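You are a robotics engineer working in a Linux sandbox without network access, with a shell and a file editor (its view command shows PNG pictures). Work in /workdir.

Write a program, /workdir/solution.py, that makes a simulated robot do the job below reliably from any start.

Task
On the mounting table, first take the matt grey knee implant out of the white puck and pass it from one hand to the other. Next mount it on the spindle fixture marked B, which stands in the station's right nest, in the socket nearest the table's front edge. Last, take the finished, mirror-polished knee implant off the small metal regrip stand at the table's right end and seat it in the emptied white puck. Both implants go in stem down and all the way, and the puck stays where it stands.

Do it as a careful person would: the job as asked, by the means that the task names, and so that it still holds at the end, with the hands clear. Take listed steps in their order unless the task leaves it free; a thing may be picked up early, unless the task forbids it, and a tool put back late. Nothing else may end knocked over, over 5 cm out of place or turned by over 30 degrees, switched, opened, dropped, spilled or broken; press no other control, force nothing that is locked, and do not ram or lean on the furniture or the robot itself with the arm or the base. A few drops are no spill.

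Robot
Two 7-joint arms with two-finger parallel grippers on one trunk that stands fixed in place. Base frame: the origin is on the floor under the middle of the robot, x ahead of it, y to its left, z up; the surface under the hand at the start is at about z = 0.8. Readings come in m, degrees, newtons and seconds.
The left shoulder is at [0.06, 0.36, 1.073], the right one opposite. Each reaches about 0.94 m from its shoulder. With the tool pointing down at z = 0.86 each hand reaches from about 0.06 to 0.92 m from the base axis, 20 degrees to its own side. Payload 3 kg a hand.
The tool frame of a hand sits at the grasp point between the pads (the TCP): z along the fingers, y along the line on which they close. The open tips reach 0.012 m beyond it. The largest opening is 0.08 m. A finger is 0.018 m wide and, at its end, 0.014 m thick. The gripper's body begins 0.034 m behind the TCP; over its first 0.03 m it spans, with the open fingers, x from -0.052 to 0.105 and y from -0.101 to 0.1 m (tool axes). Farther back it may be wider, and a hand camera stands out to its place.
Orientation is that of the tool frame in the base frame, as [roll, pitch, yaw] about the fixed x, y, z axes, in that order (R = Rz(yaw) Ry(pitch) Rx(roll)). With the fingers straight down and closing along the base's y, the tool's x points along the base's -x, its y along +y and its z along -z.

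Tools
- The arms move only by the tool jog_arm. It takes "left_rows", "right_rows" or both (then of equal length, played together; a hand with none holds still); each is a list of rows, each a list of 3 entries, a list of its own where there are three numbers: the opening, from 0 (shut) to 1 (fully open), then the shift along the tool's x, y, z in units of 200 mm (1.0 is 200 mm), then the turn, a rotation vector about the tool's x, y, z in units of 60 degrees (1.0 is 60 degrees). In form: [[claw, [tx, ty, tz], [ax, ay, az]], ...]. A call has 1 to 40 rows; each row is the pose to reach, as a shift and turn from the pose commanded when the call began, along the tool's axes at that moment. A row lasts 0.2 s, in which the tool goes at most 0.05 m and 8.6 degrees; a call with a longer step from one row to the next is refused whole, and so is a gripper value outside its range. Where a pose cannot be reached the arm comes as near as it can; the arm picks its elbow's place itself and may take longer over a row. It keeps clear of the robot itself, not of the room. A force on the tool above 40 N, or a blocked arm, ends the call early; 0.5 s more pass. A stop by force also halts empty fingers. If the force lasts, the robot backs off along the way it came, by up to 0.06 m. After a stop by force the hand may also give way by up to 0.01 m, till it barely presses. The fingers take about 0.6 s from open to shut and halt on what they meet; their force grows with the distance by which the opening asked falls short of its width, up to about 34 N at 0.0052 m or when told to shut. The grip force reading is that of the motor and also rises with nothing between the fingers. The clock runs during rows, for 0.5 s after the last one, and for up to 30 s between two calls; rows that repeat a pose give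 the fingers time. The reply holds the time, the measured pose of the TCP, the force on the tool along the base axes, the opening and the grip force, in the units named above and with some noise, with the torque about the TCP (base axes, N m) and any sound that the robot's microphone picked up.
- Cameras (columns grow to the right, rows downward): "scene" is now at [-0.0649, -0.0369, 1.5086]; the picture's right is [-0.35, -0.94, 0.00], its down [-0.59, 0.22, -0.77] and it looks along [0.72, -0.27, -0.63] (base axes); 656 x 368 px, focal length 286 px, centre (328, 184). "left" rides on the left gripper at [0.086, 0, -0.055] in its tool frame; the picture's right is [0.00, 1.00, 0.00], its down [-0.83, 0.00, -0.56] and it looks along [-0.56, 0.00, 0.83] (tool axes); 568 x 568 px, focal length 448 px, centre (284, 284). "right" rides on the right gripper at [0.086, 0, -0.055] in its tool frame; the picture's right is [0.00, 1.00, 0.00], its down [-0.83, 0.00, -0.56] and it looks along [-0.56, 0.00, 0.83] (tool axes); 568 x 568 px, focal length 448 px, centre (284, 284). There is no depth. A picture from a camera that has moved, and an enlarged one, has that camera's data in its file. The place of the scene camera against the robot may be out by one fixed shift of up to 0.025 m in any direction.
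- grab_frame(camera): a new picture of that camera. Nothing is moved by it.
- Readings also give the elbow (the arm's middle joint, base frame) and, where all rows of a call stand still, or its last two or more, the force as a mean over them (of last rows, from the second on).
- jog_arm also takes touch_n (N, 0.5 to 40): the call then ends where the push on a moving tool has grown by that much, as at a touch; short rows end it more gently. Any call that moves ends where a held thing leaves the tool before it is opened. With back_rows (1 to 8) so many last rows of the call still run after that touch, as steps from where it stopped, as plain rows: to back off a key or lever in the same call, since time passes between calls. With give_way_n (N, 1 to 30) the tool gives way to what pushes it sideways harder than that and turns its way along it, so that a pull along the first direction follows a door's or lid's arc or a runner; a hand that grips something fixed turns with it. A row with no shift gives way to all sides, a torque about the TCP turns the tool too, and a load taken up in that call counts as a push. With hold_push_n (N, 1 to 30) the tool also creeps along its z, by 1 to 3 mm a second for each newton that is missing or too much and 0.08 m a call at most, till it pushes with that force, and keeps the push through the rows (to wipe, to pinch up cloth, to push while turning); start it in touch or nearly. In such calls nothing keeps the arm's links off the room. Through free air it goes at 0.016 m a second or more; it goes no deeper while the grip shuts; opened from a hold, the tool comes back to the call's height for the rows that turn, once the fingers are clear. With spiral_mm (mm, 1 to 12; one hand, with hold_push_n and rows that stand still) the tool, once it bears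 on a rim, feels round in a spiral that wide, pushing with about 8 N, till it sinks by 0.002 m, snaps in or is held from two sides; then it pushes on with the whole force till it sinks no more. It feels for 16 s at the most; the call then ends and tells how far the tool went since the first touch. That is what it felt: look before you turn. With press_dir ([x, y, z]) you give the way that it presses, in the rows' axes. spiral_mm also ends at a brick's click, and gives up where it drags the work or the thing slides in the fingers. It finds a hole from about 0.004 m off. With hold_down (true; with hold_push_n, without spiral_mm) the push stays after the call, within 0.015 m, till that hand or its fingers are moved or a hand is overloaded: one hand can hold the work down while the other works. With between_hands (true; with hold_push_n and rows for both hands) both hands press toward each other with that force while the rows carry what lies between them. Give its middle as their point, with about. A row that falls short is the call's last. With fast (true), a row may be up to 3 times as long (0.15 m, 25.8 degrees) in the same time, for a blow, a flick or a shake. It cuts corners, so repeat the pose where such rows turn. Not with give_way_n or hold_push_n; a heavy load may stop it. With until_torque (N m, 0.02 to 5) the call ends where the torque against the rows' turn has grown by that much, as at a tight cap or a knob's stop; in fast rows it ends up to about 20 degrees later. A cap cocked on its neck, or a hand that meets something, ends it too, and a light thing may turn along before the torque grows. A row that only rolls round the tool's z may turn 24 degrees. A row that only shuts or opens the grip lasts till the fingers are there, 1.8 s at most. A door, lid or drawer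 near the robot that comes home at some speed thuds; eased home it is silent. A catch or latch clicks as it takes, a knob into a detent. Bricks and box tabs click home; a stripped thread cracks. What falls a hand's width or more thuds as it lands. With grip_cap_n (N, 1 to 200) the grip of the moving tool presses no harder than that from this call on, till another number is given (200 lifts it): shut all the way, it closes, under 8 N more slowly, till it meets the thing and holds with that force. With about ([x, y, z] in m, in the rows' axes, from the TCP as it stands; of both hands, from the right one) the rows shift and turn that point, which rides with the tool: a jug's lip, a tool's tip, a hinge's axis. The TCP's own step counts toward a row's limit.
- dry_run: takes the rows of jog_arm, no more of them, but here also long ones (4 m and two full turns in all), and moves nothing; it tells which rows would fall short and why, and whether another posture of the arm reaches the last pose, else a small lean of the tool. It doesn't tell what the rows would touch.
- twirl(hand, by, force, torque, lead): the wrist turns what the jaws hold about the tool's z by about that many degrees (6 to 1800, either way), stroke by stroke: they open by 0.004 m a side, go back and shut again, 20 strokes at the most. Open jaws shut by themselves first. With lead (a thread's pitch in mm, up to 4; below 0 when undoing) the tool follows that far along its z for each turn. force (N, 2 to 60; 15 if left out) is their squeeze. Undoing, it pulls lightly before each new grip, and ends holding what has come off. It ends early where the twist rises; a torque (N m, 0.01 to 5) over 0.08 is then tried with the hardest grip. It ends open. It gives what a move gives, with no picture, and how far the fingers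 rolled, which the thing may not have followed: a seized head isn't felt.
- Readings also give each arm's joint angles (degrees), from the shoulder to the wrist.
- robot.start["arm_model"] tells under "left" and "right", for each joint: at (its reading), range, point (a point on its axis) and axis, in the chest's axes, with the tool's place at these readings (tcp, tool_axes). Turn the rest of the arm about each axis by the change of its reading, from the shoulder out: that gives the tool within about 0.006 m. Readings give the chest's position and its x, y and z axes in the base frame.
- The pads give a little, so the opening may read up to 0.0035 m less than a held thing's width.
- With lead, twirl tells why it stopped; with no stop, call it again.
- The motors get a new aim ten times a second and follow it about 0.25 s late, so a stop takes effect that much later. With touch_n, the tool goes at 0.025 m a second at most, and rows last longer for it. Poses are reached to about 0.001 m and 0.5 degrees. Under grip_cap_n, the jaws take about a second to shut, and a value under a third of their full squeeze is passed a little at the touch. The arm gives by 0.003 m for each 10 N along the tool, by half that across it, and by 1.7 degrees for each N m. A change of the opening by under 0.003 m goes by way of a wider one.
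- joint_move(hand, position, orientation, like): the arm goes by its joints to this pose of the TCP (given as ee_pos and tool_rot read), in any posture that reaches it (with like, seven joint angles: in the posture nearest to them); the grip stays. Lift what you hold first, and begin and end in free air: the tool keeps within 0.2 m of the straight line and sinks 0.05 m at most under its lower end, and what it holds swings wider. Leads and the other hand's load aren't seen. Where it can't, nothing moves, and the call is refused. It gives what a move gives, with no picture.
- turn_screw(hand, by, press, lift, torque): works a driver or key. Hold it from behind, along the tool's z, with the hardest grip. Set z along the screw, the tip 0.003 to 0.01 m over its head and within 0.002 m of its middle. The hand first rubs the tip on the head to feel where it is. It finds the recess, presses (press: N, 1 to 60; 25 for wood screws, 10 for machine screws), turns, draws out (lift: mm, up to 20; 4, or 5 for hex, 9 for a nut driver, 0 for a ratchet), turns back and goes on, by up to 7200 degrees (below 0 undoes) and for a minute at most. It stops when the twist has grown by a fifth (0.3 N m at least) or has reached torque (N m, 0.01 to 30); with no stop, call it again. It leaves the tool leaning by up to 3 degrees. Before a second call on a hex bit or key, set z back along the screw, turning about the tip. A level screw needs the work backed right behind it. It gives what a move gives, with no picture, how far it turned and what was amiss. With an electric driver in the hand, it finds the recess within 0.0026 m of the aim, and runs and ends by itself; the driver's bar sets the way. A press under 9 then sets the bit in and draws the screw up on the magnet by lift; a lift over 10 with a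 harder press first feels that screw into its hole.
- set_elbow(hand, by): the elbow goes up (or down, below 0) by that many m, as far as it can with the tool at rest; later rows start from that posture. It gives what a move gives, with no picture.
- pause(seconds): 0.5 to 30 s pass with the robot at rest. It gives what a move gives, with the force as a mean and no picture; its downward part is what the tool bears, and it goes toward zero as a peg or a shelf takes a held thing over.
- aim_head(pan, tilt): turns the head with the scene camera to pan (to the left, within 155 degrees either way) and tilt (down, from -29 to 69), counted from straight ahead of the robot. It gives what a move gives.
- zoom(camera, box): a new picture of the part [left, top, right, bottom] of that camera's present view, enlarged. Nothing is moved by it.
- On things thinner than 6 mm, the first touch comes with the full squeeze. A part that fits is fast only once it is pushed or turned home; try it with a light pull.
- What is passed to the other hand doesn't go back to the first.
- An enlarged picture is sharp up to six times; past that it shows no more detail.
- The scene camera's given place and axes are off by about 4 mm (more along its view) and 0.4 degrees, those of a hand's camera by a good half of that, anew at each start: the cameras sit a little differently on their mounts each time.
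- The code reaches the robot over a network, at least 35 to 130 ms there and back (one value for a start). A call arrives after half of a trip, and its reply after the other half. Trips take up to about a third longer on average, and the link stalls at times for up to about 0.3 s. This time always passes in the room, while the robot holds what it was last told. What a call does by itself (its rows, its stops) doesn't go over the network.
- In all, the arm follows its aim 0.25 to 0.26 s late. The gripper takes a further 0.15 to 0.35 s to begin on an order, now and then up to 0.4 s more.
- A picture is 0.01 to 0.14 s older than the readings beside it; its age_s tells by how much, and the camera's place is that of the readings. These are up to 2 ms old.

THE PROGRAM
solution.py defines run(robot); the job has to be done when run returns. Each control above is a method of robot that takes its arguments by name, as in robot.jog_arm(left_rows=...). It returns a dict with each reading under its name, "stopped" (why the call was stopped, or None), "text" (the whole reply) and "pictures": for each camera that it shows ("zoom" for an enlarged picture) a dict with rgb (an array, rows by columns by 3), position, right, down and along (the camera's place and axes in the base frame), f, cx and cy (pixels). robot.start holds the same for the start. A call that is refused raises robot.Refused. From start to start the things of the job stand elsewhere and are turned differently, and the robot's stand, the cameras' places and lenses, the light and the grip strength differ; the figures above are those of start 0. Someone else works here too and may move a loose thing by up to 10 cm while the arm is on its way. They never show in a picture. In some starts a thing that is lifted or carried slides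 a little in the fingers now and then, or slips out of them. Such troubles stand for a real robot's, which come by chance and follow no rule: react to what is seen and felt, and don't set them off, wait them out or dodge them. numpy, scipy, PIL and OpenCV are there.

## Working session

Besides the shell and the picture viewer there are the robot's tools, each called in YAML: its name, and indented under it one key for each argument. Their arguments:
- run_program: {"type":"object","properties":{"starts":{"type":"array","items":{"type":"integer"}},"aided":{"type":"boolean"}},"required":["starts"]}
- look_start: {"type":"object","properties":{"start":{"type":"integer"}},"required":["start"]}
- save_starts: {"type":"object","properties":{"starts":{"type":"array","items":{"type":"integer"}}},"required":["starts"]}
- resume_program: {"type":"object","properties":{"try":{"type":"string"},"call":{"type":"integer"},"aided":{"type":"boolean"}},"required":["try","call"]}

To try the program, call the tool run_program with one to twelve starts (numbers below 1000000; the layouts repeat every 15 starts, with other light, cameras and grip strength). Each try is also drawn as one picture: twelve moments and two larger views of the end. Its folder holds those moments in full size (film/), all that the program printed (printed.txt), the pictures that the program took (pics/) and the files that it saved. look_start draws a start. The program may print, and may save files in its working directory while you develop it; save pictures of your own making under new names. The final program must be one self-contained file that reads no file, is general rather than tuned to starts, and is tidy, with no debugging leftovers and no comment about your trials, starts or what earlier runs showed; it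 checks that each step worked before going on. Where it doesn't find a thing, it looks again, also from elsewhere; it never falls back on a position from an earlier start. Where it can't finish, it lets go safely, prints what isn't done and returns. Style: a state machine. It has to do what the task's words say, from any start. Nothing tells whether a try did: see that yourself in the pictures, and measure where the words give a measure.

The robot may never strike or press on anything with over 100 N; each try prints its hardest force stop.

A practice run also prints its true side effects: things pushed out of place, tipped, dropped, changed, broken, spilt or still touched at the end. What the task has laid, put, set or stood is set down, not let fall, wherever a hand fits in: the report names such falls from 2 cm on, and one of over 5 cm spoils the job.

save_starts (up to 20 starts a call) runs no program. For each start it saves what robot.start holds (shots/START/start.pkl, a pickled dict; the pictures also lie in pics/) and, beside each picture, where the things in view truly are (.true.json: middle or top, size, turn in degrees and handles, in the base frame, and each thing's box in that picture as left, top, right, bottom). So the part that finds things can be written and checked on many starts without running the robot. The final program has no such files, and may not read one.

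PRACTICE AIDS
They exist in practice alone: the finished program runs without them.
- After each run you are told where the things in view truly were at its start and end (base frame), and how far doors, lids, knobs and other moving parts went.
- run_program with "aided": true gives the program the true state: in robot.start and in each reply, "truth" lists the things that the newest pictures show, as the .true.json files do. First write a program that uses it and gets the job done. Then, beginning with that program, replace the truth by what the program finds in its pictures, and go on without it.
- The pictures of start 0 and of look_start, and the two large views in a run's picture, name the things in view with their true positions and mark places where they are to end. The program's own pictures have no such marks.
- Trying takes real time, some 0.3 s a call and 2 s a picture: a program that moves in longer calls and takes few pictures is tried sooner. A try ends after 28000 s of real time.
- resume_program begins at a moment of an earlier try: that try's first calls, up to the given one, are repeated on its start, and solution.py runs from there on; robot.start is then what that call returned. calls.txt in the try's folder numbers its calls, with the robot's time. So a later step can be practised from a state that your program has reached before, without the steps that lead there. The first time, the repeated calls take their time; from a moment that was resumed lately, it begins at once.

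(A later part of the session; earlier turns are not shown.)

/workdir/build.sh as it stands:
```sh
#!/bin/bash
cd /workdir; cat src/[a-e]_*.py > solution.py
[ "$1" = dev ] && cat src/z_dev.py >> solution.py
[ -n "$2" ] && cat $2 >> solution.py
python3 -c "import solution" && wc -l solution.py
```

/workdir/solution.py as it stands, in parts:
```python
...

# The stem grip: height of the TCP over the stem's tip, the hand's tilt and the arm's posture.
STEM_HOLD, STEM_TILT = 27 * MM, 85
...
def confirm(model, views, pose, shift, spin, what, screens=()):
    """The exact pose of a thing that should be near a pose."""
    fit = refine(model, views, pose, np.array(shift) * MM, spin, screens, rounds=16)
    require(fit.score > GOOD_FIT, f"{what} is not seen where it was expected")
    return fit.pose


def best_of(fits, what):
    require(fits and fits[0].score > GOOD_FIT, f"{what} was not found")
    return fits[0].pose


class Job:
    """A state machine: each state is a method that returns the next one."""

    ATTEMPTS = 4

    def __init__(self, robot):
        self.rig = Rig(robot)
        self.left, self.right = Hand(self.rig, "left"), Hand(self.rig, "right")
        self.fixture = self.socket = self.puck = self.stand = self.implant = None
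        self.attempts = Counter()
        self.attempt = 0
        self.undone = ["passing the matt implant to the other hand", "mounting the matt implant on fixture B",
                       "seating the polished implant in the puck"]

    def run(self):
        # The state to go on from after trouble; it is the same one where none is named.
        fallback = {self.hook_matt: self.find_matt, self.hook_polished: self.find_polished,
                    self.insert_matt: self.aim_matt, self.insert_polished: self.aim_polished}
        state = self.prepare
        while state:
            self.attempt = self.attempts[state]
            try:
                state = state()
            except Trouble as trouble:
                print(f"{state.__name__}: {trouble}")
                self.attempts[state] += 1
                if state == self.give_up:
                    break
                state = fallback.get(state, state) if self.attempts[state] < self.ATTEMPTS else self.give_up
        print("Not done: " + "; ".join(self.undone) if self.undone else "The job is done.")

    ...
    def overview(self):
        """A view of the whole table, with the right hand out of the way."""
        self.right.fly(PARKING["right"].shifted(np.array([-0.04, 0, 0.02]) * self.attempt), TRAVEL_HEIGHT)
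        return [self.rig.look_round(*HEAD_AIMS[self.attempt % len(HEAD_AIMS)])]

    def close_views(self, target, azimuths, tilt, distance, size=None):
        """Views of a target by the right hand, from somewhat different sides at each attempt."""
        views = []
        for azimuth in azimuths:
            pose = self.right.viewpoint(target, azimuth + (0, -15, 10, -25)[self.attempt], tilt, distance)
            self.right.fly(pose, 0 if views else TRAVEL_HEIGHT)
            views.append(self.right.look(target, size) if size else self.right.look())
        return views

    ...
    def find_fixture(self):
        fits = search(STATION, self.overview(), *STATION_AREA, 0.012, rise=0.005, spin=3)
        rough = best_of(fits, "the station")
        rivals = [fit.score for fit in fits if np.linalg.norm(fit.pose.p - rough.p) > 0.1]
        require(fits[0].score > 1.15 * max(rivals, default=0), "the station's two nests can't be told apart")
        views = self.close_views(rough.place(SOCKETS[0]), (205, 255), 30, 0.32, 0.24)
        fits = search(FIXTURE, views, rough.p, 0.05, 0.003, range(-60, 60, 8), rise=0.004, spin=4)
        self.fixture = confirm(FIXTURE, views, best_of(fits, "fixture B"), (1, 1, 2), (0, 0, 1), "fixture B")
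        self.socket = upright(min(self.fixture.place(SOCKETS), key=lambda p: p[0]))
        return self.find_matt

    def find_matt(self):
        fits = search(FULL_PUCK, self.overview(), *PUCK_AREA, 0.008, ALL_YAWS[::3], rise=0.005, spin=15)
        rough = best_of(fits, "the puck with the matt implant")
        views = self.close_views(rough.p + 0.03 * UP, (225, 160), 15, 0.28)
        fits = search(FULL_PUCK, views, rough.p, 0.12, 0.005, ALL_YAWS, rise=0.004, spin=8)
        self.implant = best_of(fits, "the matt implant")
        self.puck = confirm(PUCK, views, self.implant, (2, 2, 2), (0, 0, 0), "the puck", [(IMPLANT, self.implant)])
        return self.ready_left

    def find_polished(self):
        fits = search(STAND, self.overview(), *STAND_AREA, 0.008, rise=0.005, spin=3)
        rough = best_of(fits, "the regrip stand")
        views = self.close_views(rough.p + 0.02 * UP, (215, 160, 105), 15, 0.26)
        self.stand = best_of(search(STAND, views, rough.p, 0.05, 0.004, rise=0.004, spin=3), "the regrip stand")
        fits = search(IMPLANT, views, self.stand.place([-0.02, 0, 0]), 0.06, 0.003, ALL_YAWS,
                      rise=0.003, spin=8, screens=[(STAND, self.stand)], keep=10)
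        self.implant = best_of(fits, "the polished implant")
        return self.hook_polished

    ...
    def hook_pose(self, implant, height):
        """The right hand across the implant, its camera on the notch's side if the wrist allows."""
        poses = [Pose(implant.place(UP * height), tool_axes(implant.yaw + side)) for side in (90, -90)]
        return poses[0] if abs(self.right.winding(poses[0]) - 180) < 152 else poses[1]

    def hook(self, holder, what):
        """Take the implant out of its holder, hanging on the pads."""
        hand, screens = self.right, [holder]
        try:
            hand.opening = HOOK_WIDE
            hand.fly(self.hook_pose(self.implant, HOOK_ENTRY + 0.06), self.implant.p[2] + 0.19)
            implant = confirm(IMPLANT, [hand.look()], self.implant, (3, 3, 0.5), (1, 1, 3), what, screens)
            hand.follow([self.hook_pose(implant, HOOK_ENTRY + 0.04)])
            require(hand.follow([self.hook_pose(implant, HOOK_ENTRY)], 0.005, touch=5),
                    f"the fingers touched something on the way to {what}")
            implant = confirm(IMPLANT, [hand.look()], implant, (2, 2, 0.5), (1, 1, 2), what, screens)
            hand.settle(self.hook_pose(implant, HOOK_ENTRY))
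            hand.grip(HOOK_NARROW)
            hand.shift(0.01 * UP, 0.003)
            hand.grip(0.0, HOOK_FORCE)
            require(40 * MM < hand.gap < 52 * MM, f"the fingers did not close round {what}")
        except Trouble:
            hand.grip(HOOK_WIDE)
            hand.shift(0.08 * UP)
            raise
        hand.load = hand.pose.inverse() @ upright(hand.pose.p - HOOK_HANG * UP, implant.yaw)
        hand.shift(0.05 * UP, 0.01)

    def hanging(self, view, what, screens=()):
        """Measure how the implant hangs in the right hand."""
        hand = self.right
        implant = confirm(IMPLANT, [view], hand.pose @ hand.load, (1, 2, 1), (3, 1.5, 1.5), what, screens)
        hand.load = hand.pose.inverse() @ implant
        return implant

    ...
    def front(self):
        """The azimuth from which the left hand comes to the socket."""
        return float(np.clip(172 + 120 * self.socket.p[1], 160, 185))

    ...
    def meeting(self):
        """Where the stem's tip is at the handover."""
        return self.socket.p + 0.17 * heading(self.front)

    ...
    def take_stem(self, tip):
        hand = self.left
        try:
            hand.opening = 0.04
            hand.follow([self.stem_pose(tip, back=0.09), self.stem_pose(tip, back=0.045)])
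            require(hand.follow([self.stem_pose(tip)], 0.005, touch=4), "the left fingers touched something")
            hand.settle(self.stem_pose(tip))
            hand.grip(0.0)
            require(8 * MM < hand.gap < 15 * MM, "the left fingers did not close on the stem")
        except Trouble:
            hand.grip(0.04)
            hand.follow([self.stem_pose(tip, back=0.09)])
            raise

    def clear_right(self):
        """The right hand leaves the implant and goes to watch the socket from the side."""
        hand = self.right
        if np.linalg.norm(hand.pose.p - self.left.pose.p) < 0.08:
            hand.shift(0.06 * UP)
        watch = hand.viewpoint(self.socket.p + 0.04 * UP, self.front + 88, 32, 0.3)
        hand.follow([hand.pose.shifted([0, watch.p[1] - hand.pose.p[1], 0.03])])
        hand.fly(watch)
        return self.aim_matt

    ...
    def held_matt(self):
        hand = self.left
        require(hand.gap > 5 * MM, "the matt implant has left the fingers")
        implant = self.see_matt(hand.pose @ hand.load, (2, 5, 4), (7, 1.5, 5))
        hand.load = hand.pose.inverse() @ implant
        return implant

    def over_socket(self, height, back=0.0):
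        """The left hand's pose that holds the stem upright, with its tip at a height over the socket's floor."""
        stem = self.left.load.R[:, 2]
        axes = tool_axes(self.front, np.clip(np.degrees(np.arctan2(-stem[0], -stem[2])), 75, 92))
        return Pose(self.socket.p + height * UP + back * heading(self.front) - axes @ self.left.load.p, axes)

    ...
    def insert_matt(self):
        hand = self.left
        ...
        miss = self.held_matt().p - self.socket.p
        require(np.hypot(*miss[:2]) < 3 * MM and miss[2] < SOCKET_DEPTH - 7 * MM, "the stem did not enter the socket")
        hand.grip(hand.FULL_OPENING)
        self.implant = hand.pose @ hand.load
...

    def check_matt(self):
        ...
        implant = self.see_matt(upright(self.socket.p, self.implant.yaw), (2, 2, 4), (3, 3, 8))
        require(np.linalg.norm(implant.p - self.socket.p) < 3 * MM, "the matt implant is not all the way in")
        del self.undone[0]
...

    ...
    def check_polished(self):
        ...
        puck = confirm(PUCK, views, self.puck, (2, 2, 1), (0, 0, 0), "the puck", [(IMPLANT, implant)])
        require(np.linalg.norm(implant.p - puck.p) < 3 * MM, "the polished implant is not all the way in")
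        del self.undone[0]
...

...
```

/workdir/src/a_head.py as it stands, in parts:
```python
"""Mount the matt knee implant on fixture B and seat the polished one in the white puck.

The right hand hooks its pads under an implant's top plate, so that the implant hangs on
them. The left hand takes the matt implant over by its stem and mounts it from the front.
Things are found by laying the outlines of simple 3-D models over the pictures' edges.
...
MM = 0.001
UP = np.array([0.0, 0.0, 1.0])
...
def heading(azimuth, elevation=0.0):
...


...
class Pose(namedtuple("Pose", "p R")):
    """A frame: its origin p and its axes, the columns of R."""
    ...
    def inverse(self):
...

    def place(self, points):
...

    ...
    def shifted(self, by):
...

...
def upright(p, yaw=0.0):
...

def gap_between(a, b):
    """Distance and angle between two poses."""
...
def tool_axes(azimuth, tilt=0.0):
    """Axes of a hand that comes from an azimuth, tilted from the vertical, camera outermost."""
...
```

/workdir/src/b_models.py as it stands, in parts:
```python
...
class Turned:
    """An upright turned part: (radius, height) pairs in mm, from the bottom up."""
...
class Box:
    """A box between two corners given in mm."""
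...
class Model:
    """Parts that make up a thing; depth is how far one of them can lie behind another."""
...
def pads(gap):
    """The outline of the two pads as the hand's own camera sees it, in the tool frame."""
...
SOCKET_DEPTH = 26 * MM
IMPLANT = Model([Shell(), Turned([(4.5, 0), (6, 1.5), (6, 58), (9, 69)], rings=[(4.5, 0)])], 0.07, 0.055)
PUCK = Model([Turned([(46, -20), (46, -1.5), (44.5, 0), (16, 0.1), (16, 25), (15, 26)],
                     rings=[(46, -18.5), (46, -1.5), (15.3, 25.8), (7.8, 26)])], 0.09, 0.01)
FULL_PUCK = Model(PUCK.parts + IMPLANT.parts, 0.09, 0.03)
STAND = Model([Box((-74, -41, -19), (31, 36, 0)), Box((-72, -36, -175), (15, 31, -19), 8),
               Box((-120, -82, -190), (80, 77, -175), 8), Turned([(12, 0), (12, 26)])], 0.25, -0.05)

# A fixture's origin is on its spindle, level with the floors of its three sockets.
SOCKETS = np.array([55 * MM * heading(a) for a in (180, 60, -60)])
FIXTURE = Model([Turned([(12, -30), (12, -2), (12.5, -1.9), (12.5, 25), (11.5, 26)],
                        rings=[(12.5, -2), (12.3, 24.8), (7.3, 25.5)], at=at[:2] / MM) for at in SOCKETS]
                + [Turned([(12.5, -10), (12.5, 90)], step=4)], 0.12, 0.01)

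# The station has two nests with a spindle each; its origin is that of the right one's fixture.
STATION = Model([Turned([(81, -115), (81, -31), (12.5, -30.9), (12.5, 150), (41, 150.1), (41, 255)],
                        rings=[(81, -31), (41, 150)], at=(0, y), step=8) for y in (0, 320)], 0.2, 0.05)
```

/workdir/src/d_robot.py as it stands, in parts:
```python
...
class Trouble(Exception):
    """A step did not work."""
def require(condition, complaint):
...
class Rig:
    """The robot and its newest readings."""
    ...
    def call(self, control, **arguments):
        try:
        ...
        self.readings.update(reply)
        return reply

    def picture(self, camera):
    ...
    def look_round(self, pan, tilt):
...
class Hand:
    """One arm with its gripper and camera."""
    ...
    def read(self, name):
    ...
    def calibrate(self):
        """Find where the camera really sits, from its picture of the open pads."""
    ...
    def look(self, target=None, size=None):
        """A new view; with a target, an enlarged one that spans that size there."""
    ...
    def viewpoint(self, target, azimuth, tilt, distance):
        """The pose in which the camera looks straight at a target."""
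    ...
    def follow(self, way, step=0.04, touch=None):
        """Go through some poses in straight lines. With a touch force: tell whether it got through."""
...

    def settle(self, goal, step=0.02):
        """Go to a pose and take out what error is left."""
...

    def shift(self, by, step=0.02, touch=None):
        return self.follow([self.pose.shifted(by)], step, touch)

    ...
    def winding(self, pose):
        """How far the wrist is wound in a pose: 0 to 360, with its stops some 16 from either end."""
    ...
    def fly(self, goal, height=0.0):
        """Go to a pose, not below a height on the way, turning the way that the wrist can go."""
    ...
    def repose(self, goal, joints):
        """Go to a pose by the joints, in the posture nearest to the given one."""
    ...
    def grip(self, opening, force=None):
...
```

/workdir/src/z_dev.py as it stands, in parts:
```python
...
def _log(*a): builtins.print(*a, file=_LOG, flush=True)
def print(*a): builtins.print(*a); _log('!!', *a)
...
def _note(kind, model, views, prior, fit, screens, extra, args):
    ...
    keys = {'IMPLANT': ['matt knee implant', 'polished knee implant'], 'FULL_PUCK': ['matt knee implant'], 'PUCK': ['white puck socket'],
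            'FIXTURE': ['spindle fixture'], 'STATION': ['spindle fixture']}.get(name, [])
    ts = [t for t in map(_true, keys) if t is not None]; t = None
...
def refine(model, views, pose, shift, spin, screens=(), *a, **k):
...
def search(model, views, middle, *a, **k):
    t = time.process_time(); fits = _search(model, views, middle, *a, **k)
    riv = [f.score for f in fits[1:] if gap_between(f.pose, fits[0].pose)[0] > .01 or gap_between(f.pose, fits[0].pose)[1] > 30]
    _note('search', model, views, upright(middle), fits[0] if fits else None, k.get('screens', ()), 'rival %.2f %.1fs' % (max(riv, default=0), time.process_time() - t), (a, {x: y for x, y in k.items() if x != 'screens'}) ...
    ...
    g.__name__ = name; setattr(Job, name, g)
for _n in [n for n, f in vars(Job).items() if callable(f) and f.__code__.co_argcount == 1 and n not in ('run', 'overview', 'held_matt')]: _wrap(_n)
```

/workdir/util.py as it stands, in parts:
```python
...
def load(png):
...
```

View /workdir/tmp/a.png

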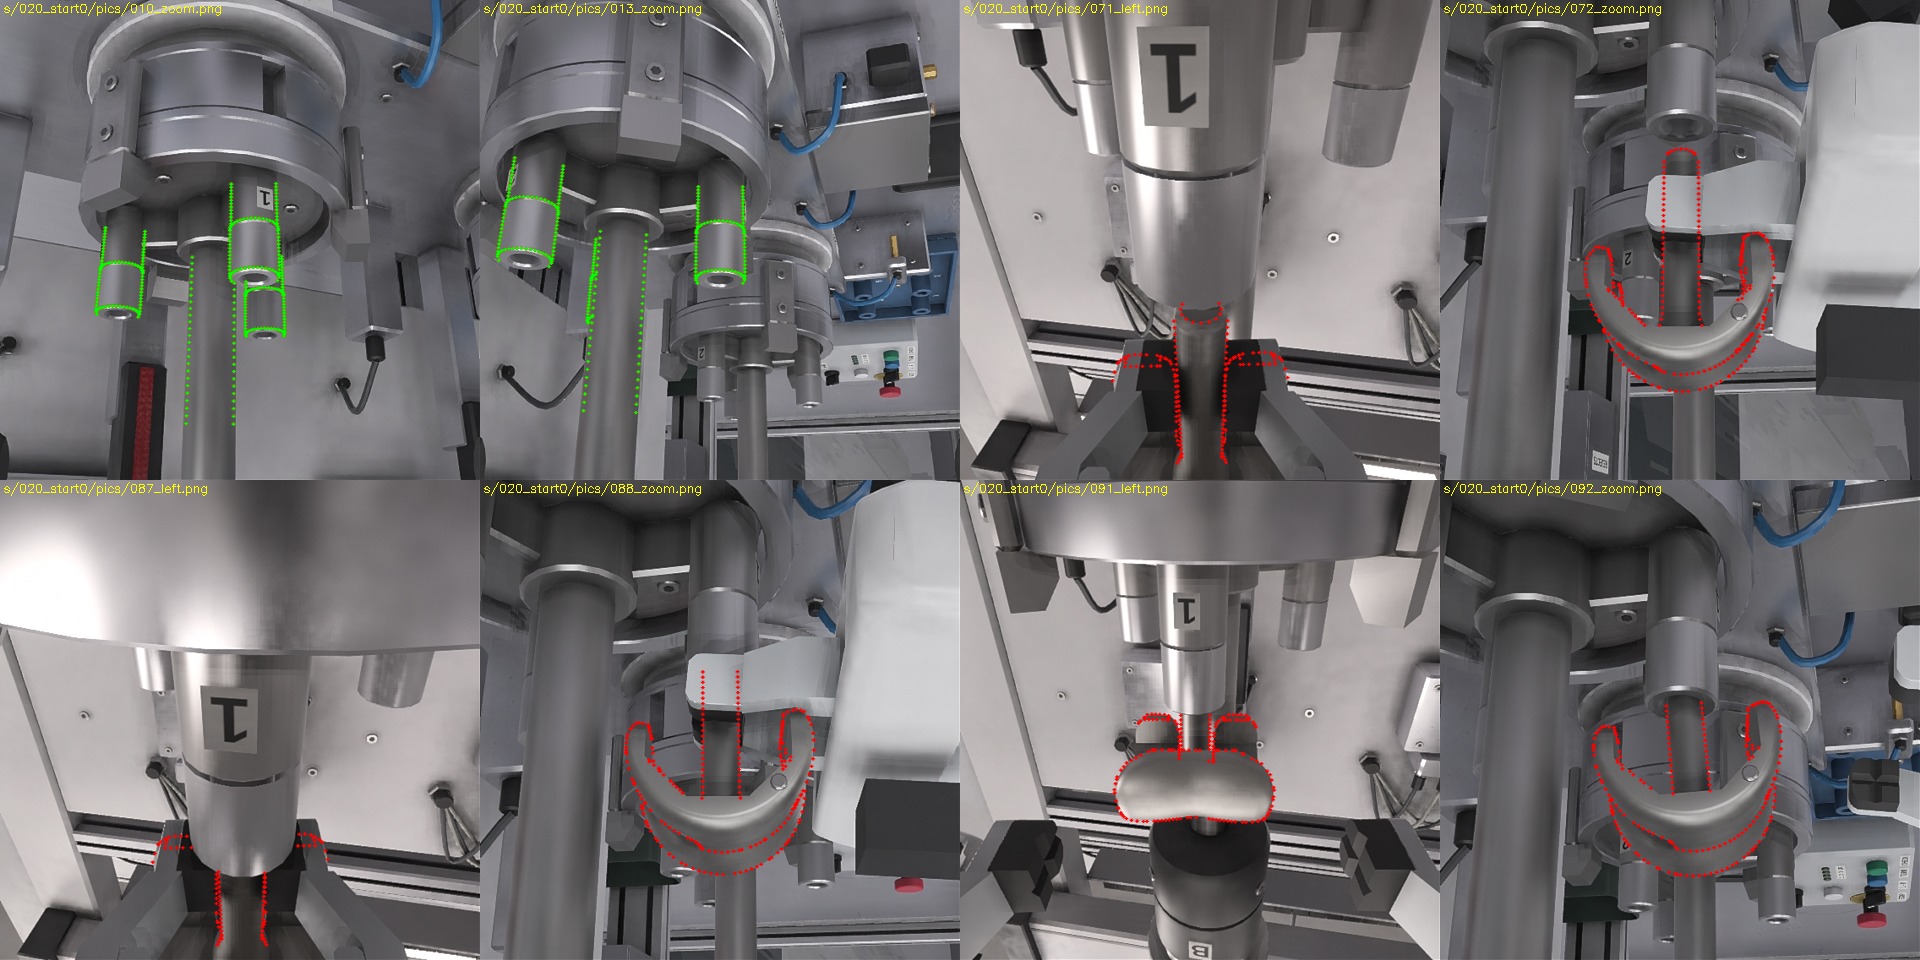

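```bash
cd /workdir && python3 - <<'EOF'
s=open('src/b_models.py').read()
a=s.index("# A fixture's origin");b=s.index("# The station has")
s=s[:a]+'''# A fixture's origin is on its spindle, level with the floors of its three sockets.
SOCKETS = np.array([55 * MM * heading(a) for a in (180, 60, -60)])
TUBE = [(12, -30), (12, -2), (12.5, -1.9), (12.5, 24.8), (11.5, 25.8)], [(12.5, -2), (12, 25.6), (7.4, 25.8)]
SOCKET = Model([Turned(*TUBE)], 0.04, 0.01)
FIXTURE = Model([Turned(*TUBE, at=at[:2] / MM) for at in SOCKETS] + [Turned([(14, -10), (14, 90)], step=4)],
                0.12, 0.01)

'''+s[b:]
s=s.replace("(12.5, -30.9), (12.5, 150)","(14, -30.9), (14, 150)")
s+='''
# The fingers round a stem, in the tool frame; they only serve to hide what is behind them.
FINGERS = Model([Box((-9, 5.8, -6), (9, 20, 12)), Box((-9, -20, -6), (9, -5.8, 12)),
                 Box((-10, 14, -34), (10, 28, -6)), Box((-10, -28, -34), (10, -14, -6))], 0.05, 0)
'''
open('src/b_models.py','w').write(s)
s=open('src/d_robot.py').read()
a=s.index("    def settle(");b=s.index("    def shift(")
s=s[:a]+s[b:]
s+='''
    def lift_force(self):
        """The mean upward force on the tool; a load makes it negative."""
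        self.rig.call("pause", seconds=0.8)
        return self.read("mean force")[2]
'''
open('src/d_robot.py','w').write(s)
s=open('src/z_dev.py').read()
s=s.replace("> .01 or","> .03 or").replace("'STATION': ['spindle fixture']}","'STATION': ['spindle fixture'], 'SOCKET': ['fixture B socket 1']}")
s=s.replace("    return r\nRig.call","    if control == 'pause': _log('   %d pause' % _S['n'], r['left_mean force'], r['right_mean force'])\n    return r\nRig.call")
s=s.replace("'overview', 'held_matt')","'overview', 'see_held_matt', 'see_held_polished')")
open('src/z_dev.py','w').write(s)
EOF
cat > src/e_job.py <<'EOF'


# ------------------------------------------------------------------ the job

# Where to search: the middle of a level square, at the height of the thing's origin, and its reach.
STATION_AREA = np.array([0.85, 0.0, 1.03]), 0.3
PUCK_AREA = np.array([0.55, -0.3, 0.82]), 0.3
STAND_AREA = np.array([0.65, -0.65, 0.99]), 0.25
HEAD_AIMS = (-15, 38), (-30, 42), (-2, 34), (-20, 30)
VIEW_TURNS = 0, -15, 10, -25
ALL_YAWS = range(0, 360, 15)
GOOD_FIT = 0.3

PARKING = {"left": Pose(np.array([0.35, 0.42, 1.25]), tool_axes(180)),
           "right": Pose(np.array([0.42, -0.45, 1.3]), tool_axes(180))}
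TRAVEL_HEIGHT = 1.18

# The hook: heights of the TCP over the stem's tip, the openings round the implant, and the squeeze.
HOOK_ENTRY, HOOK_HANG = 58 * MM, 63 * MM
HOOK_WIDE, HOOK_LOOSE, HOOK_FORCE = 74 * MM, 48 * MM, 6

# The stem grip: height of the TCP over the stem's tip, the hand's tilt and the arm's posture.
STEM_HOLD, STEM_TILT = 27 * MM, 85
STEM_POSTURE = 110, 45, -75, 118, -130, 25, -178


def confirm(model, views, pose, shift, spin, what, screens=()):
    """The exact pose of a thing that should be near a pose; shift is in mm."""
    fit = refine(model, views, pose, np.array(shift) * MM, spin, screens, rounds=16)
    require(fit.score > GOOD_FIT, f"{what} is not seen where it was expected")
    return fit.pose


def best_of(fits, what):
    require(fits and fits[0].score > GOOD_FIT, f"{what} was not found")
    return fits[0].pose


class Job:
    """A state machine: each state is a method that returns the next one."""

    ATTEMPTS = 4

    def __init__(self, robot):
        self.rig = Rig(robot)
        self.left, self.right = Hand(self.rig, "left"), Hand(self.rig, "right")
        self.fixture = self.socket = self.puck = self.stand = self.implant = None
        self.failures = Counter()
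        self.attempt = 0
        self.undone = ["passing the matt implant to the other hand", "mounting the matt implant on fixture B",
                       "seating the polished implant in the puck"]

    def run(self):
        # After trouble a state is tried again, unless an earlier one is named here.
        fallback = {self.hook_matt: self.find_matt, self.hook_polished: self.find_polished,
                    self.insert_matt: self.bring_matt, self.insert_polished: self.bring_polished}
        state = self.prepare
        while state:
            self.attempt = self.failures[state]
            try:
                state = state()
            except Trouble as trouble:
                print(f"{state.__name__}: {trouble}")
                self.failures[state] += 1
                if state == self.give_up:
                    break
                state = fallback.get(state, state) if self.failures[state] < self.ATTEMPTS else self.give_up
        print("Not done: " + "; ".join(self.undone) if self.undone else "The job is done.")

    # Finding things

    def stow(self, hand):
        hand.fly(PARKING[hand.side].shifted(np.array([-0.04, 0, 0.02]) * self.attempt), TRAVEL_HEIGHT)

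    def overview(self):
        """A view of the whole table, with the right hand out of the way."""
        self.stow(self.right)
        return [self.rig.look_round(*HEAD_AIMS[self.attempt])]

    def close_views(self, target, azimuths, tilt, distance, size=None):
        """Views of a target by the right hand, from somewhat different sides at each attempt."""
        views = []
        for azimuth in azimuths:
            pose = self.right.viewpoint(target, azimuth + VIEW_TURNS[self.attempt], tilt, distance)
            self.right.fly(pose, 0 if views else min(self.right.pose.p[2], TRAVEL_HEIGHT))
            views.append(self.right.look(target, size) if size else self.right.look())
        return views

    def prepare(self):
        for hand in (self.left, self.right):
            self.stow(hand)
            hand.calibrate()
        return self.find_fixture

    def find_fixture(self):
        fits = search(STATION, self.overview(), *STATION_AREA, 0.012, rise=0.005, spin=3)
        rough = best_of(fits, "the station")
        rivals = [fit.score for fit in fits if np.linalg.norm(fit.pose.p - rough.p) > 0.1]
        require(fits[0].score > 1.15 * max(rivals, default=0), "the station's two nests can't be told apart")
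        views = self.close_views(rough.place(SOCKETS[0]), (205, 255), 30, 0.32, 0.24)
        fits = search(FIXTURE, views, rough.p, 0.05, 0.003, range(-60, 60, 8), rise=0.004, spin=4)
        self.fixture = best_of(fits, "fixture B")
        self.socket = upright(min(self.fixture.place(SOCKETS), key=lambda p: p[0]))
        return self.ready_left

    def find_matt(self):
        fits = search(FULL_PUCK, self.overview(), *PUCK_AREA, 0.008, ALL_YAWS[::3], rise=0.005, spin=15)
        rough = best_of(fits, "the puck with the matt implant")
        views = self.close_views(rough.p + 0.03 * UP, (160, 225), 15, 0.28)
        self.puck = best_of(search(PUCK, views, rough.p, 0.13, 0.004, rise=0.004), "the puck")
        fits = search(IMPLANT, views, self.puck.p, 0.006, 0.003, ALL_YAWS, rise=0.002, spin=8,
                      screens=[(PUCK, self.puck)])
        self.implant = best_of(fits, "the matt implant")
        return self.hook_matt

    def find_polished(self):
        fits = search(STAND, self.overview(), *STAND_AREA, 0.008, rise=0.005, spin=3)
        rough = best_of(fits, "the regrip stand")
        views = self.close_views(rough.p + 0.02 * UP, (215, 160, 105), 15, 0.26)
        self.stand = best_of(search(STAND, views, rough.p, 0.05, 0.004, rise=0.004, spin=3), "the regrip stand")
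        fits = search(IMPLANT, views, self.stand.place([-0.02, 0, 0]), 0.06, 0.003, ALL_YAWS,
                      rise=0.003, spin=8, screens=[(STAND, self.stand)], keep=10)
        self.implant = best_of(fits, "the polished implant")
        return self.hook_polished

    # Picking up with the right hand

    def hook_pose(self, implant, height):
        """The right hand across the implant, its camera on the notch's side if the wrist allows."""
        poses = [Pose(implant.place(HOOK_ENTRY * UP) + height * UP, tool_axes(implant.yaw + side))
                 for side in (90, -90)]
        return poses[0] if abs(self.right.winding(poses[0]) - 180) < 152 else poses[1]

    def hook(self, holder, what):
        """Take the implant out of its holder, so that it hangs on the pads."""
        hand, screens = self.right, [holder]
        hand.opening = HOOK_WIDE
        hand.fly(self.hook_pose(self.implant, 0.06), self.implant.p[2] + 0.19)
        implant = confirm(IMPLANT, [hand.look()], self.implant, (3, 3, 0.5), (1, 1, 3), what, screens)
        try:
            hand.follow([self.hook_pose(implant, 0.04)])
            require(hand.follow([self.hook_pose(implant, 0)], 0.005, touch=5),
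                    f"the fingers touched something on the way to {what}")
            implant = confirm(IMPLANT, [hand.look()], implant, (2, 2, 0.5), (1, 1, 2), what, screens)
            hand.centre(self.hook_pose(implant, 0))
            hand.grip(HOOK_LOOSE)
            hand.shift(0.01 * UP, 0.003)
            hand.grip(0.0, HOOK_FORCE)
            require(40 * MM < hand.gap < 52 * MM, f"the fingers did not close round {what}")
        except Trouble:
            hand.grip(HOOK_WIDE)
            hand.shift(0.07 * UP)
            raise
        hand.load = hand.pose.inverse() @ upright(hand.pose.p - HOOK_HANG * UP, implant.yaw)
        hand.shift(0.05 * UP, 0.01)

    def hanging(self, view, what):
        """Measure how the implant hangs in the right hand."""
        hand = self.right
        implant = confirm(IMPLANT, [view], hand.pose @ hand.load, (1, 2, 1), (4, 1.5, 2), what)
        hand.load = hand.pose.inverse() @ implant
        return implant

    def hook_matt(self):
        self.hook((PUCK, self.puck), "the matt implant")
        return self.hand_over

    def hook_polished(self):
        self.hook((STAND, self.stand), "the polished implant")
        return self.bring_polished

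    # Letting a stem into a socket

    def feed(self, hand, measure, over):
        """Get the stem's tip in; over(height) is the hand's pose for the tip over the socket's floor.

        The arm's scatter is about as large as the stem's play. So the tip is lowered gently, and
        lifted and aimed anew for as long as the rim takes the implant's weight off the hand.
        """
        for _ in range(8):
            hand.follow([over(SOCKET_DEPTH + 6 * MM)], 0.01)
            measure()
            hand.centre(over(SOCKET_DEPTH + 5 * MM))
            laden = hand.lift_force()
            if hand.follow([over(SOCKET_DEPTH - 4 * MM)], 0.0025, touch=5) and hand.lift_force() < laden + 1.5:
                return
        hand.shift(0.015 * UP, 0.01)
        raise Trouble("the stem does not find the socket")

    # Passing the matt implant on and mounting it

    @property
    def front(self):
        """The azimuth from which the left hand comes to the socket."""
        return float(np.clip(172 + 120 * self.socket.p[1], 160, 185))

    def stem_pose(self, tip, back=0.0):
        return Pose(tip + STEM_HOLD * UP + (2 * MM + back) * heading(self.front), tool_axes(self.front, STEM_TILT))

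    @property
    def meeting(self):
        """Where the stem's tip is at the handover."""
        return self.socket.p + 0.17 * heading(self.front)

    @property
    def waiting(self):
        return self.stem_pose(self.meeting + 0.06 * heading(self.front - 90), back=0.09)

    def ready_left(self):
        """The left arm swings into its posture while nothing is near it."""
        self.stow(self.right)
        self.left.repose(self.waiting, STEM_POSTURE)
        return self.find_matt

    def hand_over(self):
        left, right = self.left, self.right
        offer = Pose(self.meeting + HOOK_HANG * UP, tool_axes(self.front + 180))
        if gap_between(right.pose, offer)[0] > 0.01:
            right.fly(offer.shifted([0, -0.18, 0]), offer.p[2])
            right.follow([offer])
        implant = self.hanging(right.look(), "the matt implant")
        self.take_stem(implant)
        right.grip(right.FULL_OPENING)
        right.load = None
        del self.undone[0]
        return self.clear_right

    def take_stem(self, implant):
        hand = self.left
        tip = implant.place(STEM_HOLD * UP) - STEM_HOLD * UP
        try:
            hand.opening = 0.04
            hand.follow([self.stem_pose(tip, back=0.09), self.stem_pose(tip, back=0.045)])
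            require(hand.follow([self.stem_pose(tip)], 0.005, touch=4), "the left fingers touched something")
            hand.centre(self.stem_pose(tip))
            hand.grip(0.0)
            require(8 * MM < hand.gap < 15 * MM, "the left fingers did not close on the stem")
        except Trouble:
            hand.grip(0.04)
            hand.follow([self.stem_pose(tip, back=0.09)])
            raise
        hand.load = hand.pose.inverse() @ implant

    def clear_right(self):
        """The right hand leaves the implant and goes to watch the socket from the side."""
        hand = self.right
        watch = hand.viewpoint(self.socket.p + 0.04 * UP, self.front + 88, 32, 0.3)
        above = Pose(np.r_[hand.pose.p[:2], self.meeting[2] + 0.125], hand.pose.R)
        hand.follow([above], 0.02)
        hand.follow([above.shifted([0, watch.p[1] - above.p[1], 0.03])])
        hand.fly(watch)
        return self.bring_matt

    def see_matt(self, expected, shift, spin):
        """Measure the matt implant and the socket in the same views of both hands' cameras."""
        views = [self.left.look(), self.right.look(expected.p + 0.025 * UP, 0.16)]
        fingers = [(FINGERS, self.left.pose)] if self.left.load else []
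        implant = confirm(IMPLANT, views, expected, shift, spin, "the matt implant",
                          [(FIXTURE, self.fixture)] + fingers)
        self.socket = confirm(SOCKET, views, self.socket, (1, 1, 0.7), (0, 0, 0), "the socket", [(IMPLANT, implant)])
        return implant

    def see_held_matt(self):
        hand = self.left
        require(hand.gap > 5 * MM, "the matt implant has left the fingers")
        implant = self.see_matt(hand.pose @ hand.load, (2, 5, 4), (7, 1.5, 5))
        hand.load = hand.pose.inverse() @ implant
        return implant

    def over_socket(self, height, back=0.0):
        """The left hand's pose that holds the stem upright, with its tip at a height over the socket's floor."""
        stem = self.left.load.R[:, 2]
        axes = tool_axes(self.front, np.clip(np.degrees(np.arctan2(-stem[0], -stem[2])), 75, 92))
        return Pose(self.socket.p + height * UP + back * heading(self.front) - axes @ self.left.load.p, axes)

    def bring_matt(self):
        hand = self.left
        near = self.over_socket(SOCKET_DEPTH + 16 * MM, back=0.01)
        hand.follow([Pose(np.r_[hand.pose.p[:2], near.p[2]], hand.pose.R), near], 0.03)
        self.see_held_matt()
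        return self.insert_matt

    def insert_matt(self):
        hand = self.left
        self.feed(hand, self.see_held_matt, self.over_socket)
        free_length = (hand.pose.p - hand.pose.place(hand.load.p))[2] - 12 * MM
        hand.follow([self.over_socket(max(SOCKET_DEPTH - free_length, 2 * MM))], 0.003, touch=6)
        self.implant = self.see_held_matt()
        miss = self.implant.p - self.socket.p
        require(np.hypot(*miss[:2]) < 3 * MM and miss[2] < SOCKET_DEPTH - 7 * MM, "the stem did not enter the socket")
        hand.grip(hand.FULL_OPENING)
        hand.load = None
        return self.check_matt

    def check_matt(self):
        self.left.follow([self.stem_pose(self.socket.p + 0.01 * UP, back=0.07 + 0.01 * self.attempt)], 0.015)
        implant = self.see_matt(upright(self.socket.p, self.implant.yaw), (2, 2, 4), (3, 3, 8))
        require(np.linalg.norm(implant.p - self.socket.p) < 3 * MM, "the matt implant is not all the way in")
        del self.undone[0]
        return self.clear_left

    def clear_left(self):
        self.left.follow([self.stem_pose(self.meeting), self.waiting])
        return self.find_polished

    # Seating the polished implant

    def over_puck(self, height):
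        axes = tool_axes(170)
        return Pose(self.puck.p + height * UP - axes @ self.right.load.p, axes)

    def see_held_polished(self):
        view = self.right.look()
        implant = self.hanging(view, "the polished implant")
        self.puck = confirm(PUCK, [view], self.puck, (3, 3, 0.3), (0, 0, 0), "the puck", [(IMPLANT, implant)])

    def bring_polished(self):
        hand = self.right
        hand.grip(0.0)
        aside = ((0, 0), (0.08, 0), (-0.04, -0.05), (-0.04, 0.05))[self.attempt]
        lookout = self.over_puck(0.17).shifted([*aside, 0])
        hand.fly(lookout, TRAVEL_HEIGHT if hand.pose.p[2] > lookout.p[2] + 0.02 else lookout.p[2])
        view = hand.look()
        screens = [(IMPLANT, self.hanging(view, "the polished implant"))]
        self.puck = best_of(search(PUCK, [view], self.puck.p, 0.13, 0.004, screens=screens), "the puck")
        hand.follow([self.over_puck(0.1), self.over_puck(SOCKET_DEPTH + 15 * MM)], 0.03)
        return self.insert_polished

    def insert_polished(self):
        """With the hook loosened the implant only rests on the pads, so the rim can't lever it over."""
        hand = self.right
        hand.grip(HOOK_LOOSE)
        self.feed(hand, self.see_held_polished, self.over_puck)
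        require(hand.follow([self.over_puck(-3 * MM)], 0.003, touch=6), "the hand was stopped on the way down")
        self.implant = hand.pose @ hand.load
        hand.grip(hand.FULL_OPENING)
        hand.load = None
        hand.shift(0.07 * UP, 0.015)
        return self.check_polished

    def check_polished(self):
        views = self.close_views(self.puck.p + 0.03 * UP, (170, 230), 20, 0.26)
        implant = confirm(IMPLANT, views, upright(self.puck.p, self.implant.yaw), (2, 2, 4), (3, 3, 5),
                          "the polished implant", [(PUCK, self.puck)])
        puck = confirm(PUCK, views, self.puck, (2, 2, 1), (0, 0, 0), "the puck", [(IMPLANT, implant)])
        require(np.linalg.norm(implant.p - puck.p) < 3 * MM, "the polished implant is not all the way in")
        del self.undone[0]
        return self.finish

    # Ending

    def finish(self):
        self.stow(self.right)

    def give_up(self):
        return None


def run(robot):
    Job(robot).run()
EOF
python3 - <<'EOF'
s=open('/workdir/src/d_robot.py').read()
s=s.replace("    def shift(",'''    def centre(self, goal):
        """Take out what error a move has left."""
        for _ in range(3):
            miss = self.pose.p - goal.p
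            if np.hypot(*miss[:2]) < 0.8 * MM and abs(miss[2]) < 1.5 * MM:
                break
            self.follow([goal], 0.01)

    def shift(''')
open('/workdir/src/d_robot.py','w').write(s)
EOF
cat > summ.py <<'EOF'
import sys,glob,re
for d in sorted(glob.glob('runs/%s*'%sys.argv[1]),key=lambda d:int(d.split('start')[1])):
    L=open(d+'/log.txt').read().split('\n');st=None;o=[]
    for l in L:
        l=re.sub(' +',' ',l)
        if l.startswith('=='): st=l[3:]
        elif l.startswith('!!') and 'is done' not in l: o.append('\n     '+l+'\n    ')
        elif l.startswith(('fit','search')) and 'pads' not in l and 'none' not in l:
            m=re.search(r'ERR \[(.*?)\]',l);e=max(abs(float(x)) for x in m.group(1).split()) if m else None
            r=re.search(r'rival (\S+)',l)
            o.append('%s%s%s%s'%(l.split()[1][:3].lower(),re.search(r'score (\S+)',l).group(1)[1:],'/'+r.group(1)[1:] if r else '','(%.1f)'%e if e and e>1 and 'scene' not in l else ''))
        elif 'stopped in' in l: o.append('[stop %s]'%l.split()[0])
    print(d[5:],' '.join(o))
EOF
./build.sh dev
```

```text
1009 solution.py
```

run_program:
  starts: [0,9,8,7]
  aided: true

```text
start 0: the program ran to its end; ended at 194 s after 100 calls; force stops 0; side effects: none; picture: runs/022_start0/film.png
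truly, at the start (base frame, m): matt knee implant middle [0.53, -0.3, 0.859], turned -90.0 degrees; fixture B socket 1 top [0.845, -0.01, 1.03], turned -110.0 degrees; polished knee implant middle [0.695, -0.65, 1.029], turned -30.0 degrees; white puck socket top [0.53, -0.3, 0.82], turned -90.0 degrees; spindle fixture middle [0.9, -0.01, 1.19], turned -90.0 degrees
truly, at the end (base frame, m): matt knee implant middle [0.843, -0.01, 1.069], turned -97.0 degrees; fixture B socket 1 top [0.845, -0.01, 1.03], turned -110.0 degrees; polished knee implant middle [0.613, -0.386, 0.838], turned 156.0 degrees; white puck socket top [0.529, -0.298, 0.82], turned -90.0 degrees; carrier puck middle [0.529, -0.298, 0.823], turned -90.0 degrees; catch tray middle [0.695, -0.02, 0.807], turned -90.0 degrees; right turning nest middle [0.9, -0.01, 0.959], turned to -0.0 degrees (shut 0.0, open 360.0); catch tray middle [0.695, 0.3, 0.807], turned -90.0 degrees; spindle fixture middle [0.9, -0.01, 1.19], turned -90.0 degrees; left turning nest middle [0.9, 0.31, 0.959], turned to 0.0 degrees (shut 0.0, open 360.0); spindle fixture middle [0.9, 0.31, 1.19], turned -90.0 degrees; middle table drawer middle [0.62, 0.257, 0.665], slid to 0.0 (shut 0.0, open 0.38)
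truly, parts that move: right turning nest turns from 0 (shut) to 360 (open) degrees: -0 at the start, -0 to -0 on the way, -0 at the end; left turning nest turns from 0 (shut) to 360 (open) degrees: 0 at the start, 0 to 0 on the way, 0 at the end; middle table drawer slides from 0 (shut) to 380 (open) mm: 0 at the start, 0 to 0 on the way, 0 at the end; right table drawer slides from 0 (shut) to 380 (open) mm: 0 at the start, 0 to 0 on the way, 0 at the end
insert_polished: the polished implant is not seen where it was expected
bring_polished: the polished implant is not seen where it was expected
bring_polished: the polished implant is not seen where it was expected
bring_polished: the polished implant is not seen where it was expected
bring_polished: the polished implant is not seen where it was expected
Not done: seating the polished implant in the puck

start 9: the program ran to its end; ended at 79 s after 36 calls; force stops 0; side effects: none; picture: runs/022_start9/film.png
truly, at the start (base frame, m): matt knee implant middle [0.411, -0.3, 0.859], turned -90.0 degrees; fixture B socket 1 top [0.745, -0.01, 1.03], turned -110.0 degrees; polished knee implant middle [0.578, -0.666, 1.029], turned 133.0 degrees; white puck socket top [0.411, -0.3, 0.82], turned -90.0 degrees
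truly, at the end (base frame, m): matt knee implant middle [0.411, -0.3, 0.859], turned -90.0 degrees; fixture B socket 1 top [0.745, -0.01, 1.03], turned -110.0 degrees; polished knee implant middle [0.578, -0.666, 1.029], turned 133.0 degrees; white puck socket top [0.411, -0.3, 0.82], turned -90.0 degrees; carrier puck middle [0.411, -0.3, 0.823], turned -90.0 degrees; catch tray middle [0.576, -0.02, 0.807], turned -90.0 degrees; right turning nest middle [0.8, -0.01, 0.959], turned to -0.0 degrees (shut 0.0, open 360.0); catch tray middle [0.576, 0.3, 0.807], turned -90.0 degrees; spindle fixture middle [0.8, -0.01, 1.19], turned -90.0 degrees; left turning nest middle [0.8, 0.31, 0.959], turned to 0.0 degrees (shut 0.0, open 360.0); spindle fixture middle [0.8, 0.31, 1.19], turned -90.0 degrees; middle table drawer middle [0.52, 0.257, 0.665], slid to 0.0 (shut 0.0, open 0.38)
truly, parts that move: right turning nest turns from 0 (shut) to 360 (open) degrees: -0 at the start, -0 to -0 on the way, -0 at the end; left turning nest turns from 0 (shut) to 360 (open) degrees: 0 at the start, 0 to 0 on the way, 0 at the end; middle table drawer slides from 0 (shut) to 380 (open) mm: 0 at the start, 0 to 0 on the way, 0 at the end
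find_matt: the right hand fell short of its aim
find_matt: the right hand fell short of its aim
find_matt: the right hand fell short of its aim
find_matt: the right hand fell short of its aim
Not done: passing the matt implant to the other hand; mounting the matt implant on fixture B; seating the polished implant in the puck

start 8: the program ran to its end; ended at 78 s after 36 calls; force stops 0; side effects: none; picture: runs/022_start8/film.png
truly, at the start (base frame, m): matt knee implant middle [0.428, -0.35, 0.859], turned -90.0 degrees; fixture B socket 1 top [0.745, -0.06, 1.03], turned -110.0 degrees; polished knee implant middle [0.595, -0.7, 1.029], turned -30.0 degrees; white puck socket top [0.428, -0.35, 0.82], turned -90.0 degrees; spindle fixture middle [0.8, -0.06, 1.19], turned -90.0 degrees
truly, at the end (base frame, m): matt knee implant middle [0.428, -0.35, 0.859], turned -90.0 degrees; fixture B socket 1 top [0.745, -0.06, 1.03], turned -110.0 degrees; polished knee implant middle [0.595, -0.7, 1.029], turned -30.0 degrees; white puck socket top [0.428, -0.35, 0.82], turned -90.0 degrees; carrier puck middle [0.428, -0.35, 0.823], turned -90.0 degrees; catch tray middle [0.593, -0.07, 0.807], turned -90.0 degrees; catch tray middle [0.593, 0.25, 0.807], turned -90.0 degrees; right turning nest middle [0.8, -0.06, 0.959], turned to -0.0 degrees (shut 0.0, open 360.0); spindle fixture middle [0.8, -0.06, 1.19], turned -90.0 degrees; left turning nest middle [0.8, 0.26, 0.959], turned to 0.0 degrees (shut 0.0, open 360.0); spindle fixture middle [0.8, 0.26, 1.19], turned -90.0 degrees; middle table drawer middle [0.52, 0.207, 0.665], slid to 0.0 (shut 0.0, open 0.38)
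truly, parts that move: right turning nest turns from 0 (shut) to 360 (open) degrees: -0 at the start, -0 to -0 on the way, -0 at the end; left turning nest turns from 0 (shut) to 360 (open) degrees: 0 at the start, 0 to 0 on the way, 0 at the end; middle table drawer slides from 0 (shut) to 380 (open) mm: 0 at the start, 0 to 0 on the way, 0 at the end
find_matt: the right hand fell short of its aim
find_matt: the right hand fell short of its aim
find_matt: the right hand fell short of its aim
find_matt: the right hand fell short of its aim
Not done: passing the matt implant to the other hand; mounting the matt implant on fixture B; seating the polished implant in the puck

start 7: the program ran to its end; ended at 97 s after 52 calls; force stops 0; side effects: casting is still touched; picture: runs/022_start7/film.png
truly, at the start (base frame, m): matt knee implant middle [0.536, -0.25, 0.859], turned -90.0 degrees; fixture B socket 1 top [0.845, 0.04, 1.03], turned -110.0 degrees; polished knee implant middle [0.695, -0.6, 1.029], turned -30.0 degrees; white puck socket top [0.536, -0.25, 0.82], turned -90.0 degrees; spindle fixture middle [0.9, 0.04, 1.19], turned -90.0 degrees; right turning nest middle [0.9, 0.04, 0.959], turned to -0.0 degrees (shut 0.0, open 360.0)
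truly, at the end (base frame, m): matt knee implant middle [0.678, 0.048, 1.07], turned -93.0 degrees; fixture B socket 1 top [0.845, 0.04, 1.03], turned -110.0 degrees; white puck socket top [0.536, -0.25, 0.82], turned -90.0 degrees; spindle fixture middle [0.9, 0.04, 1.19], turned -90.0 degrees; right turning nest middle [0.9, 0.04, 0.959], turned to -0.0 degrees (shut 0.0, open 360.0); catch tray middle [0.701, 0.03, 0.807], turned -90.0 degrees; catch tray middle [0.701, 0.35, 0.807], turned -90.0 degrees; left turning nest middle [0.9, 0.36, 0.959], turned to 0.0 degrees (shut 0.0, open 360.0); carrier puck middle [0.536, -0.25, 0.823], turned -90.0 degrees; spindle fixture middle [0.9, 0.36, 1.19], turned -90.0 degrees
truly, parts that move: right turning nest turns from 0 (shut) to 360 (open) degrees: -0 at the start, -0 to -0 on the way, -0 at the end; left turning nest turns from 0 (shut) to 360 (open) degrees: 0 at the start, 0 to 0 on the way, 0 at the end; middle table drawer slides from 0 (shut) to 380 (open) mm: 0 at the start, 0 to 0 on the way, 0 at the end; right table drawer slides from 0 (shut) to 380 (open) mm: 0 at the start, 0 to 0 on the way, 0 at the end
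clear_right: the right hand fell short of its aim
clear_right: the right hand fell short of its aim
clear_right: the right hand fell short of its aim
clear_right: the right hand fell short of its aim
Not done: mounting the matt implant on fixture B; seating the polished implant in the puck
```

```bash
cd /workdir; python3 summ.py 022
```

```text
022_start0 sta.47/.35 fix.47/.26 ful.54/.39 puc.46/.10 imp.69/.38 imp.65 imp.62 imp.65 imp.49 soc.41 imp.46 soc.44 imp.49 soc.36 imp.47 soc.45 sta.52/.15 sta.39/.16 imp.51/.30 imp.63 imp.58 imp.56 puc.58/.13 imp.09(88.7) 
     !! insert_polished: the polished implant is not seen where it was expected
     imp.09(189.9) 
     !! bring_polished: the polished implant is not seen where it was expected
     imp.07(191.0) 
     !! bring_polished: the polished implant is not seen where it was expected
     imp.07(190.2) 
     !! bring_polished: the polished implant is not seen where it was expected
     imp.14(193.5) 
     !! bring_polished: the polished implant is not seen where it was expected
     
     !! Not done: seating the polished implant in the puck
    
022_start7 sta.46/.30 fix.43/.27(1.2) ful.53/.39 puc.45/.12(1.2) imp.64/.38(1.1) imp.65 imp.60 imp.62 
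     !! clear_right: the right hand fell short of its aim
     
     !! clear_right: the right hand fell short of its aim
     
     !! clear_right: the right hand fell short of its aim
     
     !! clear_right: the right hand fell short of its aim
     
     !! Not done: mounting the matt implant on fixture B; seating the polished implant in the puck
    
022_start8 sta.44/.35 fix.47/.19 ful.50/.37 
     !! find_matt: the right hand fell short of its aim
     ful.55/.39 
     !! find_matt: the right hand fell short of its aim
     ful.53/.41 
     !! find_matt: the right hand fell short of its aim
     ful.57/.41 
     !! find_matt: the right hand fell short of its aim
     
     !! Not done: passing the matt implant to the other hand; mounting the matt implant on fixture B; seating the polished implant in the puck
    
022_start9 sta.46/.36 fix.49/.18 ful.53/.38 
     !! find_matt: the right hand fell short of its aim
     ful.55/.38 
     !! find_matt: the right hand fell short of its aim
     ful.57/.42 
     !! find_matt: the right hand fell short of its aim
     ful.53/.37 
     !! find_matt: the right hand fell short of its aim
     
     !! Not done: passing the matt implant to the other hand; mounting the matt implant on fixture B; seating the polished implant in the puck
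    
```

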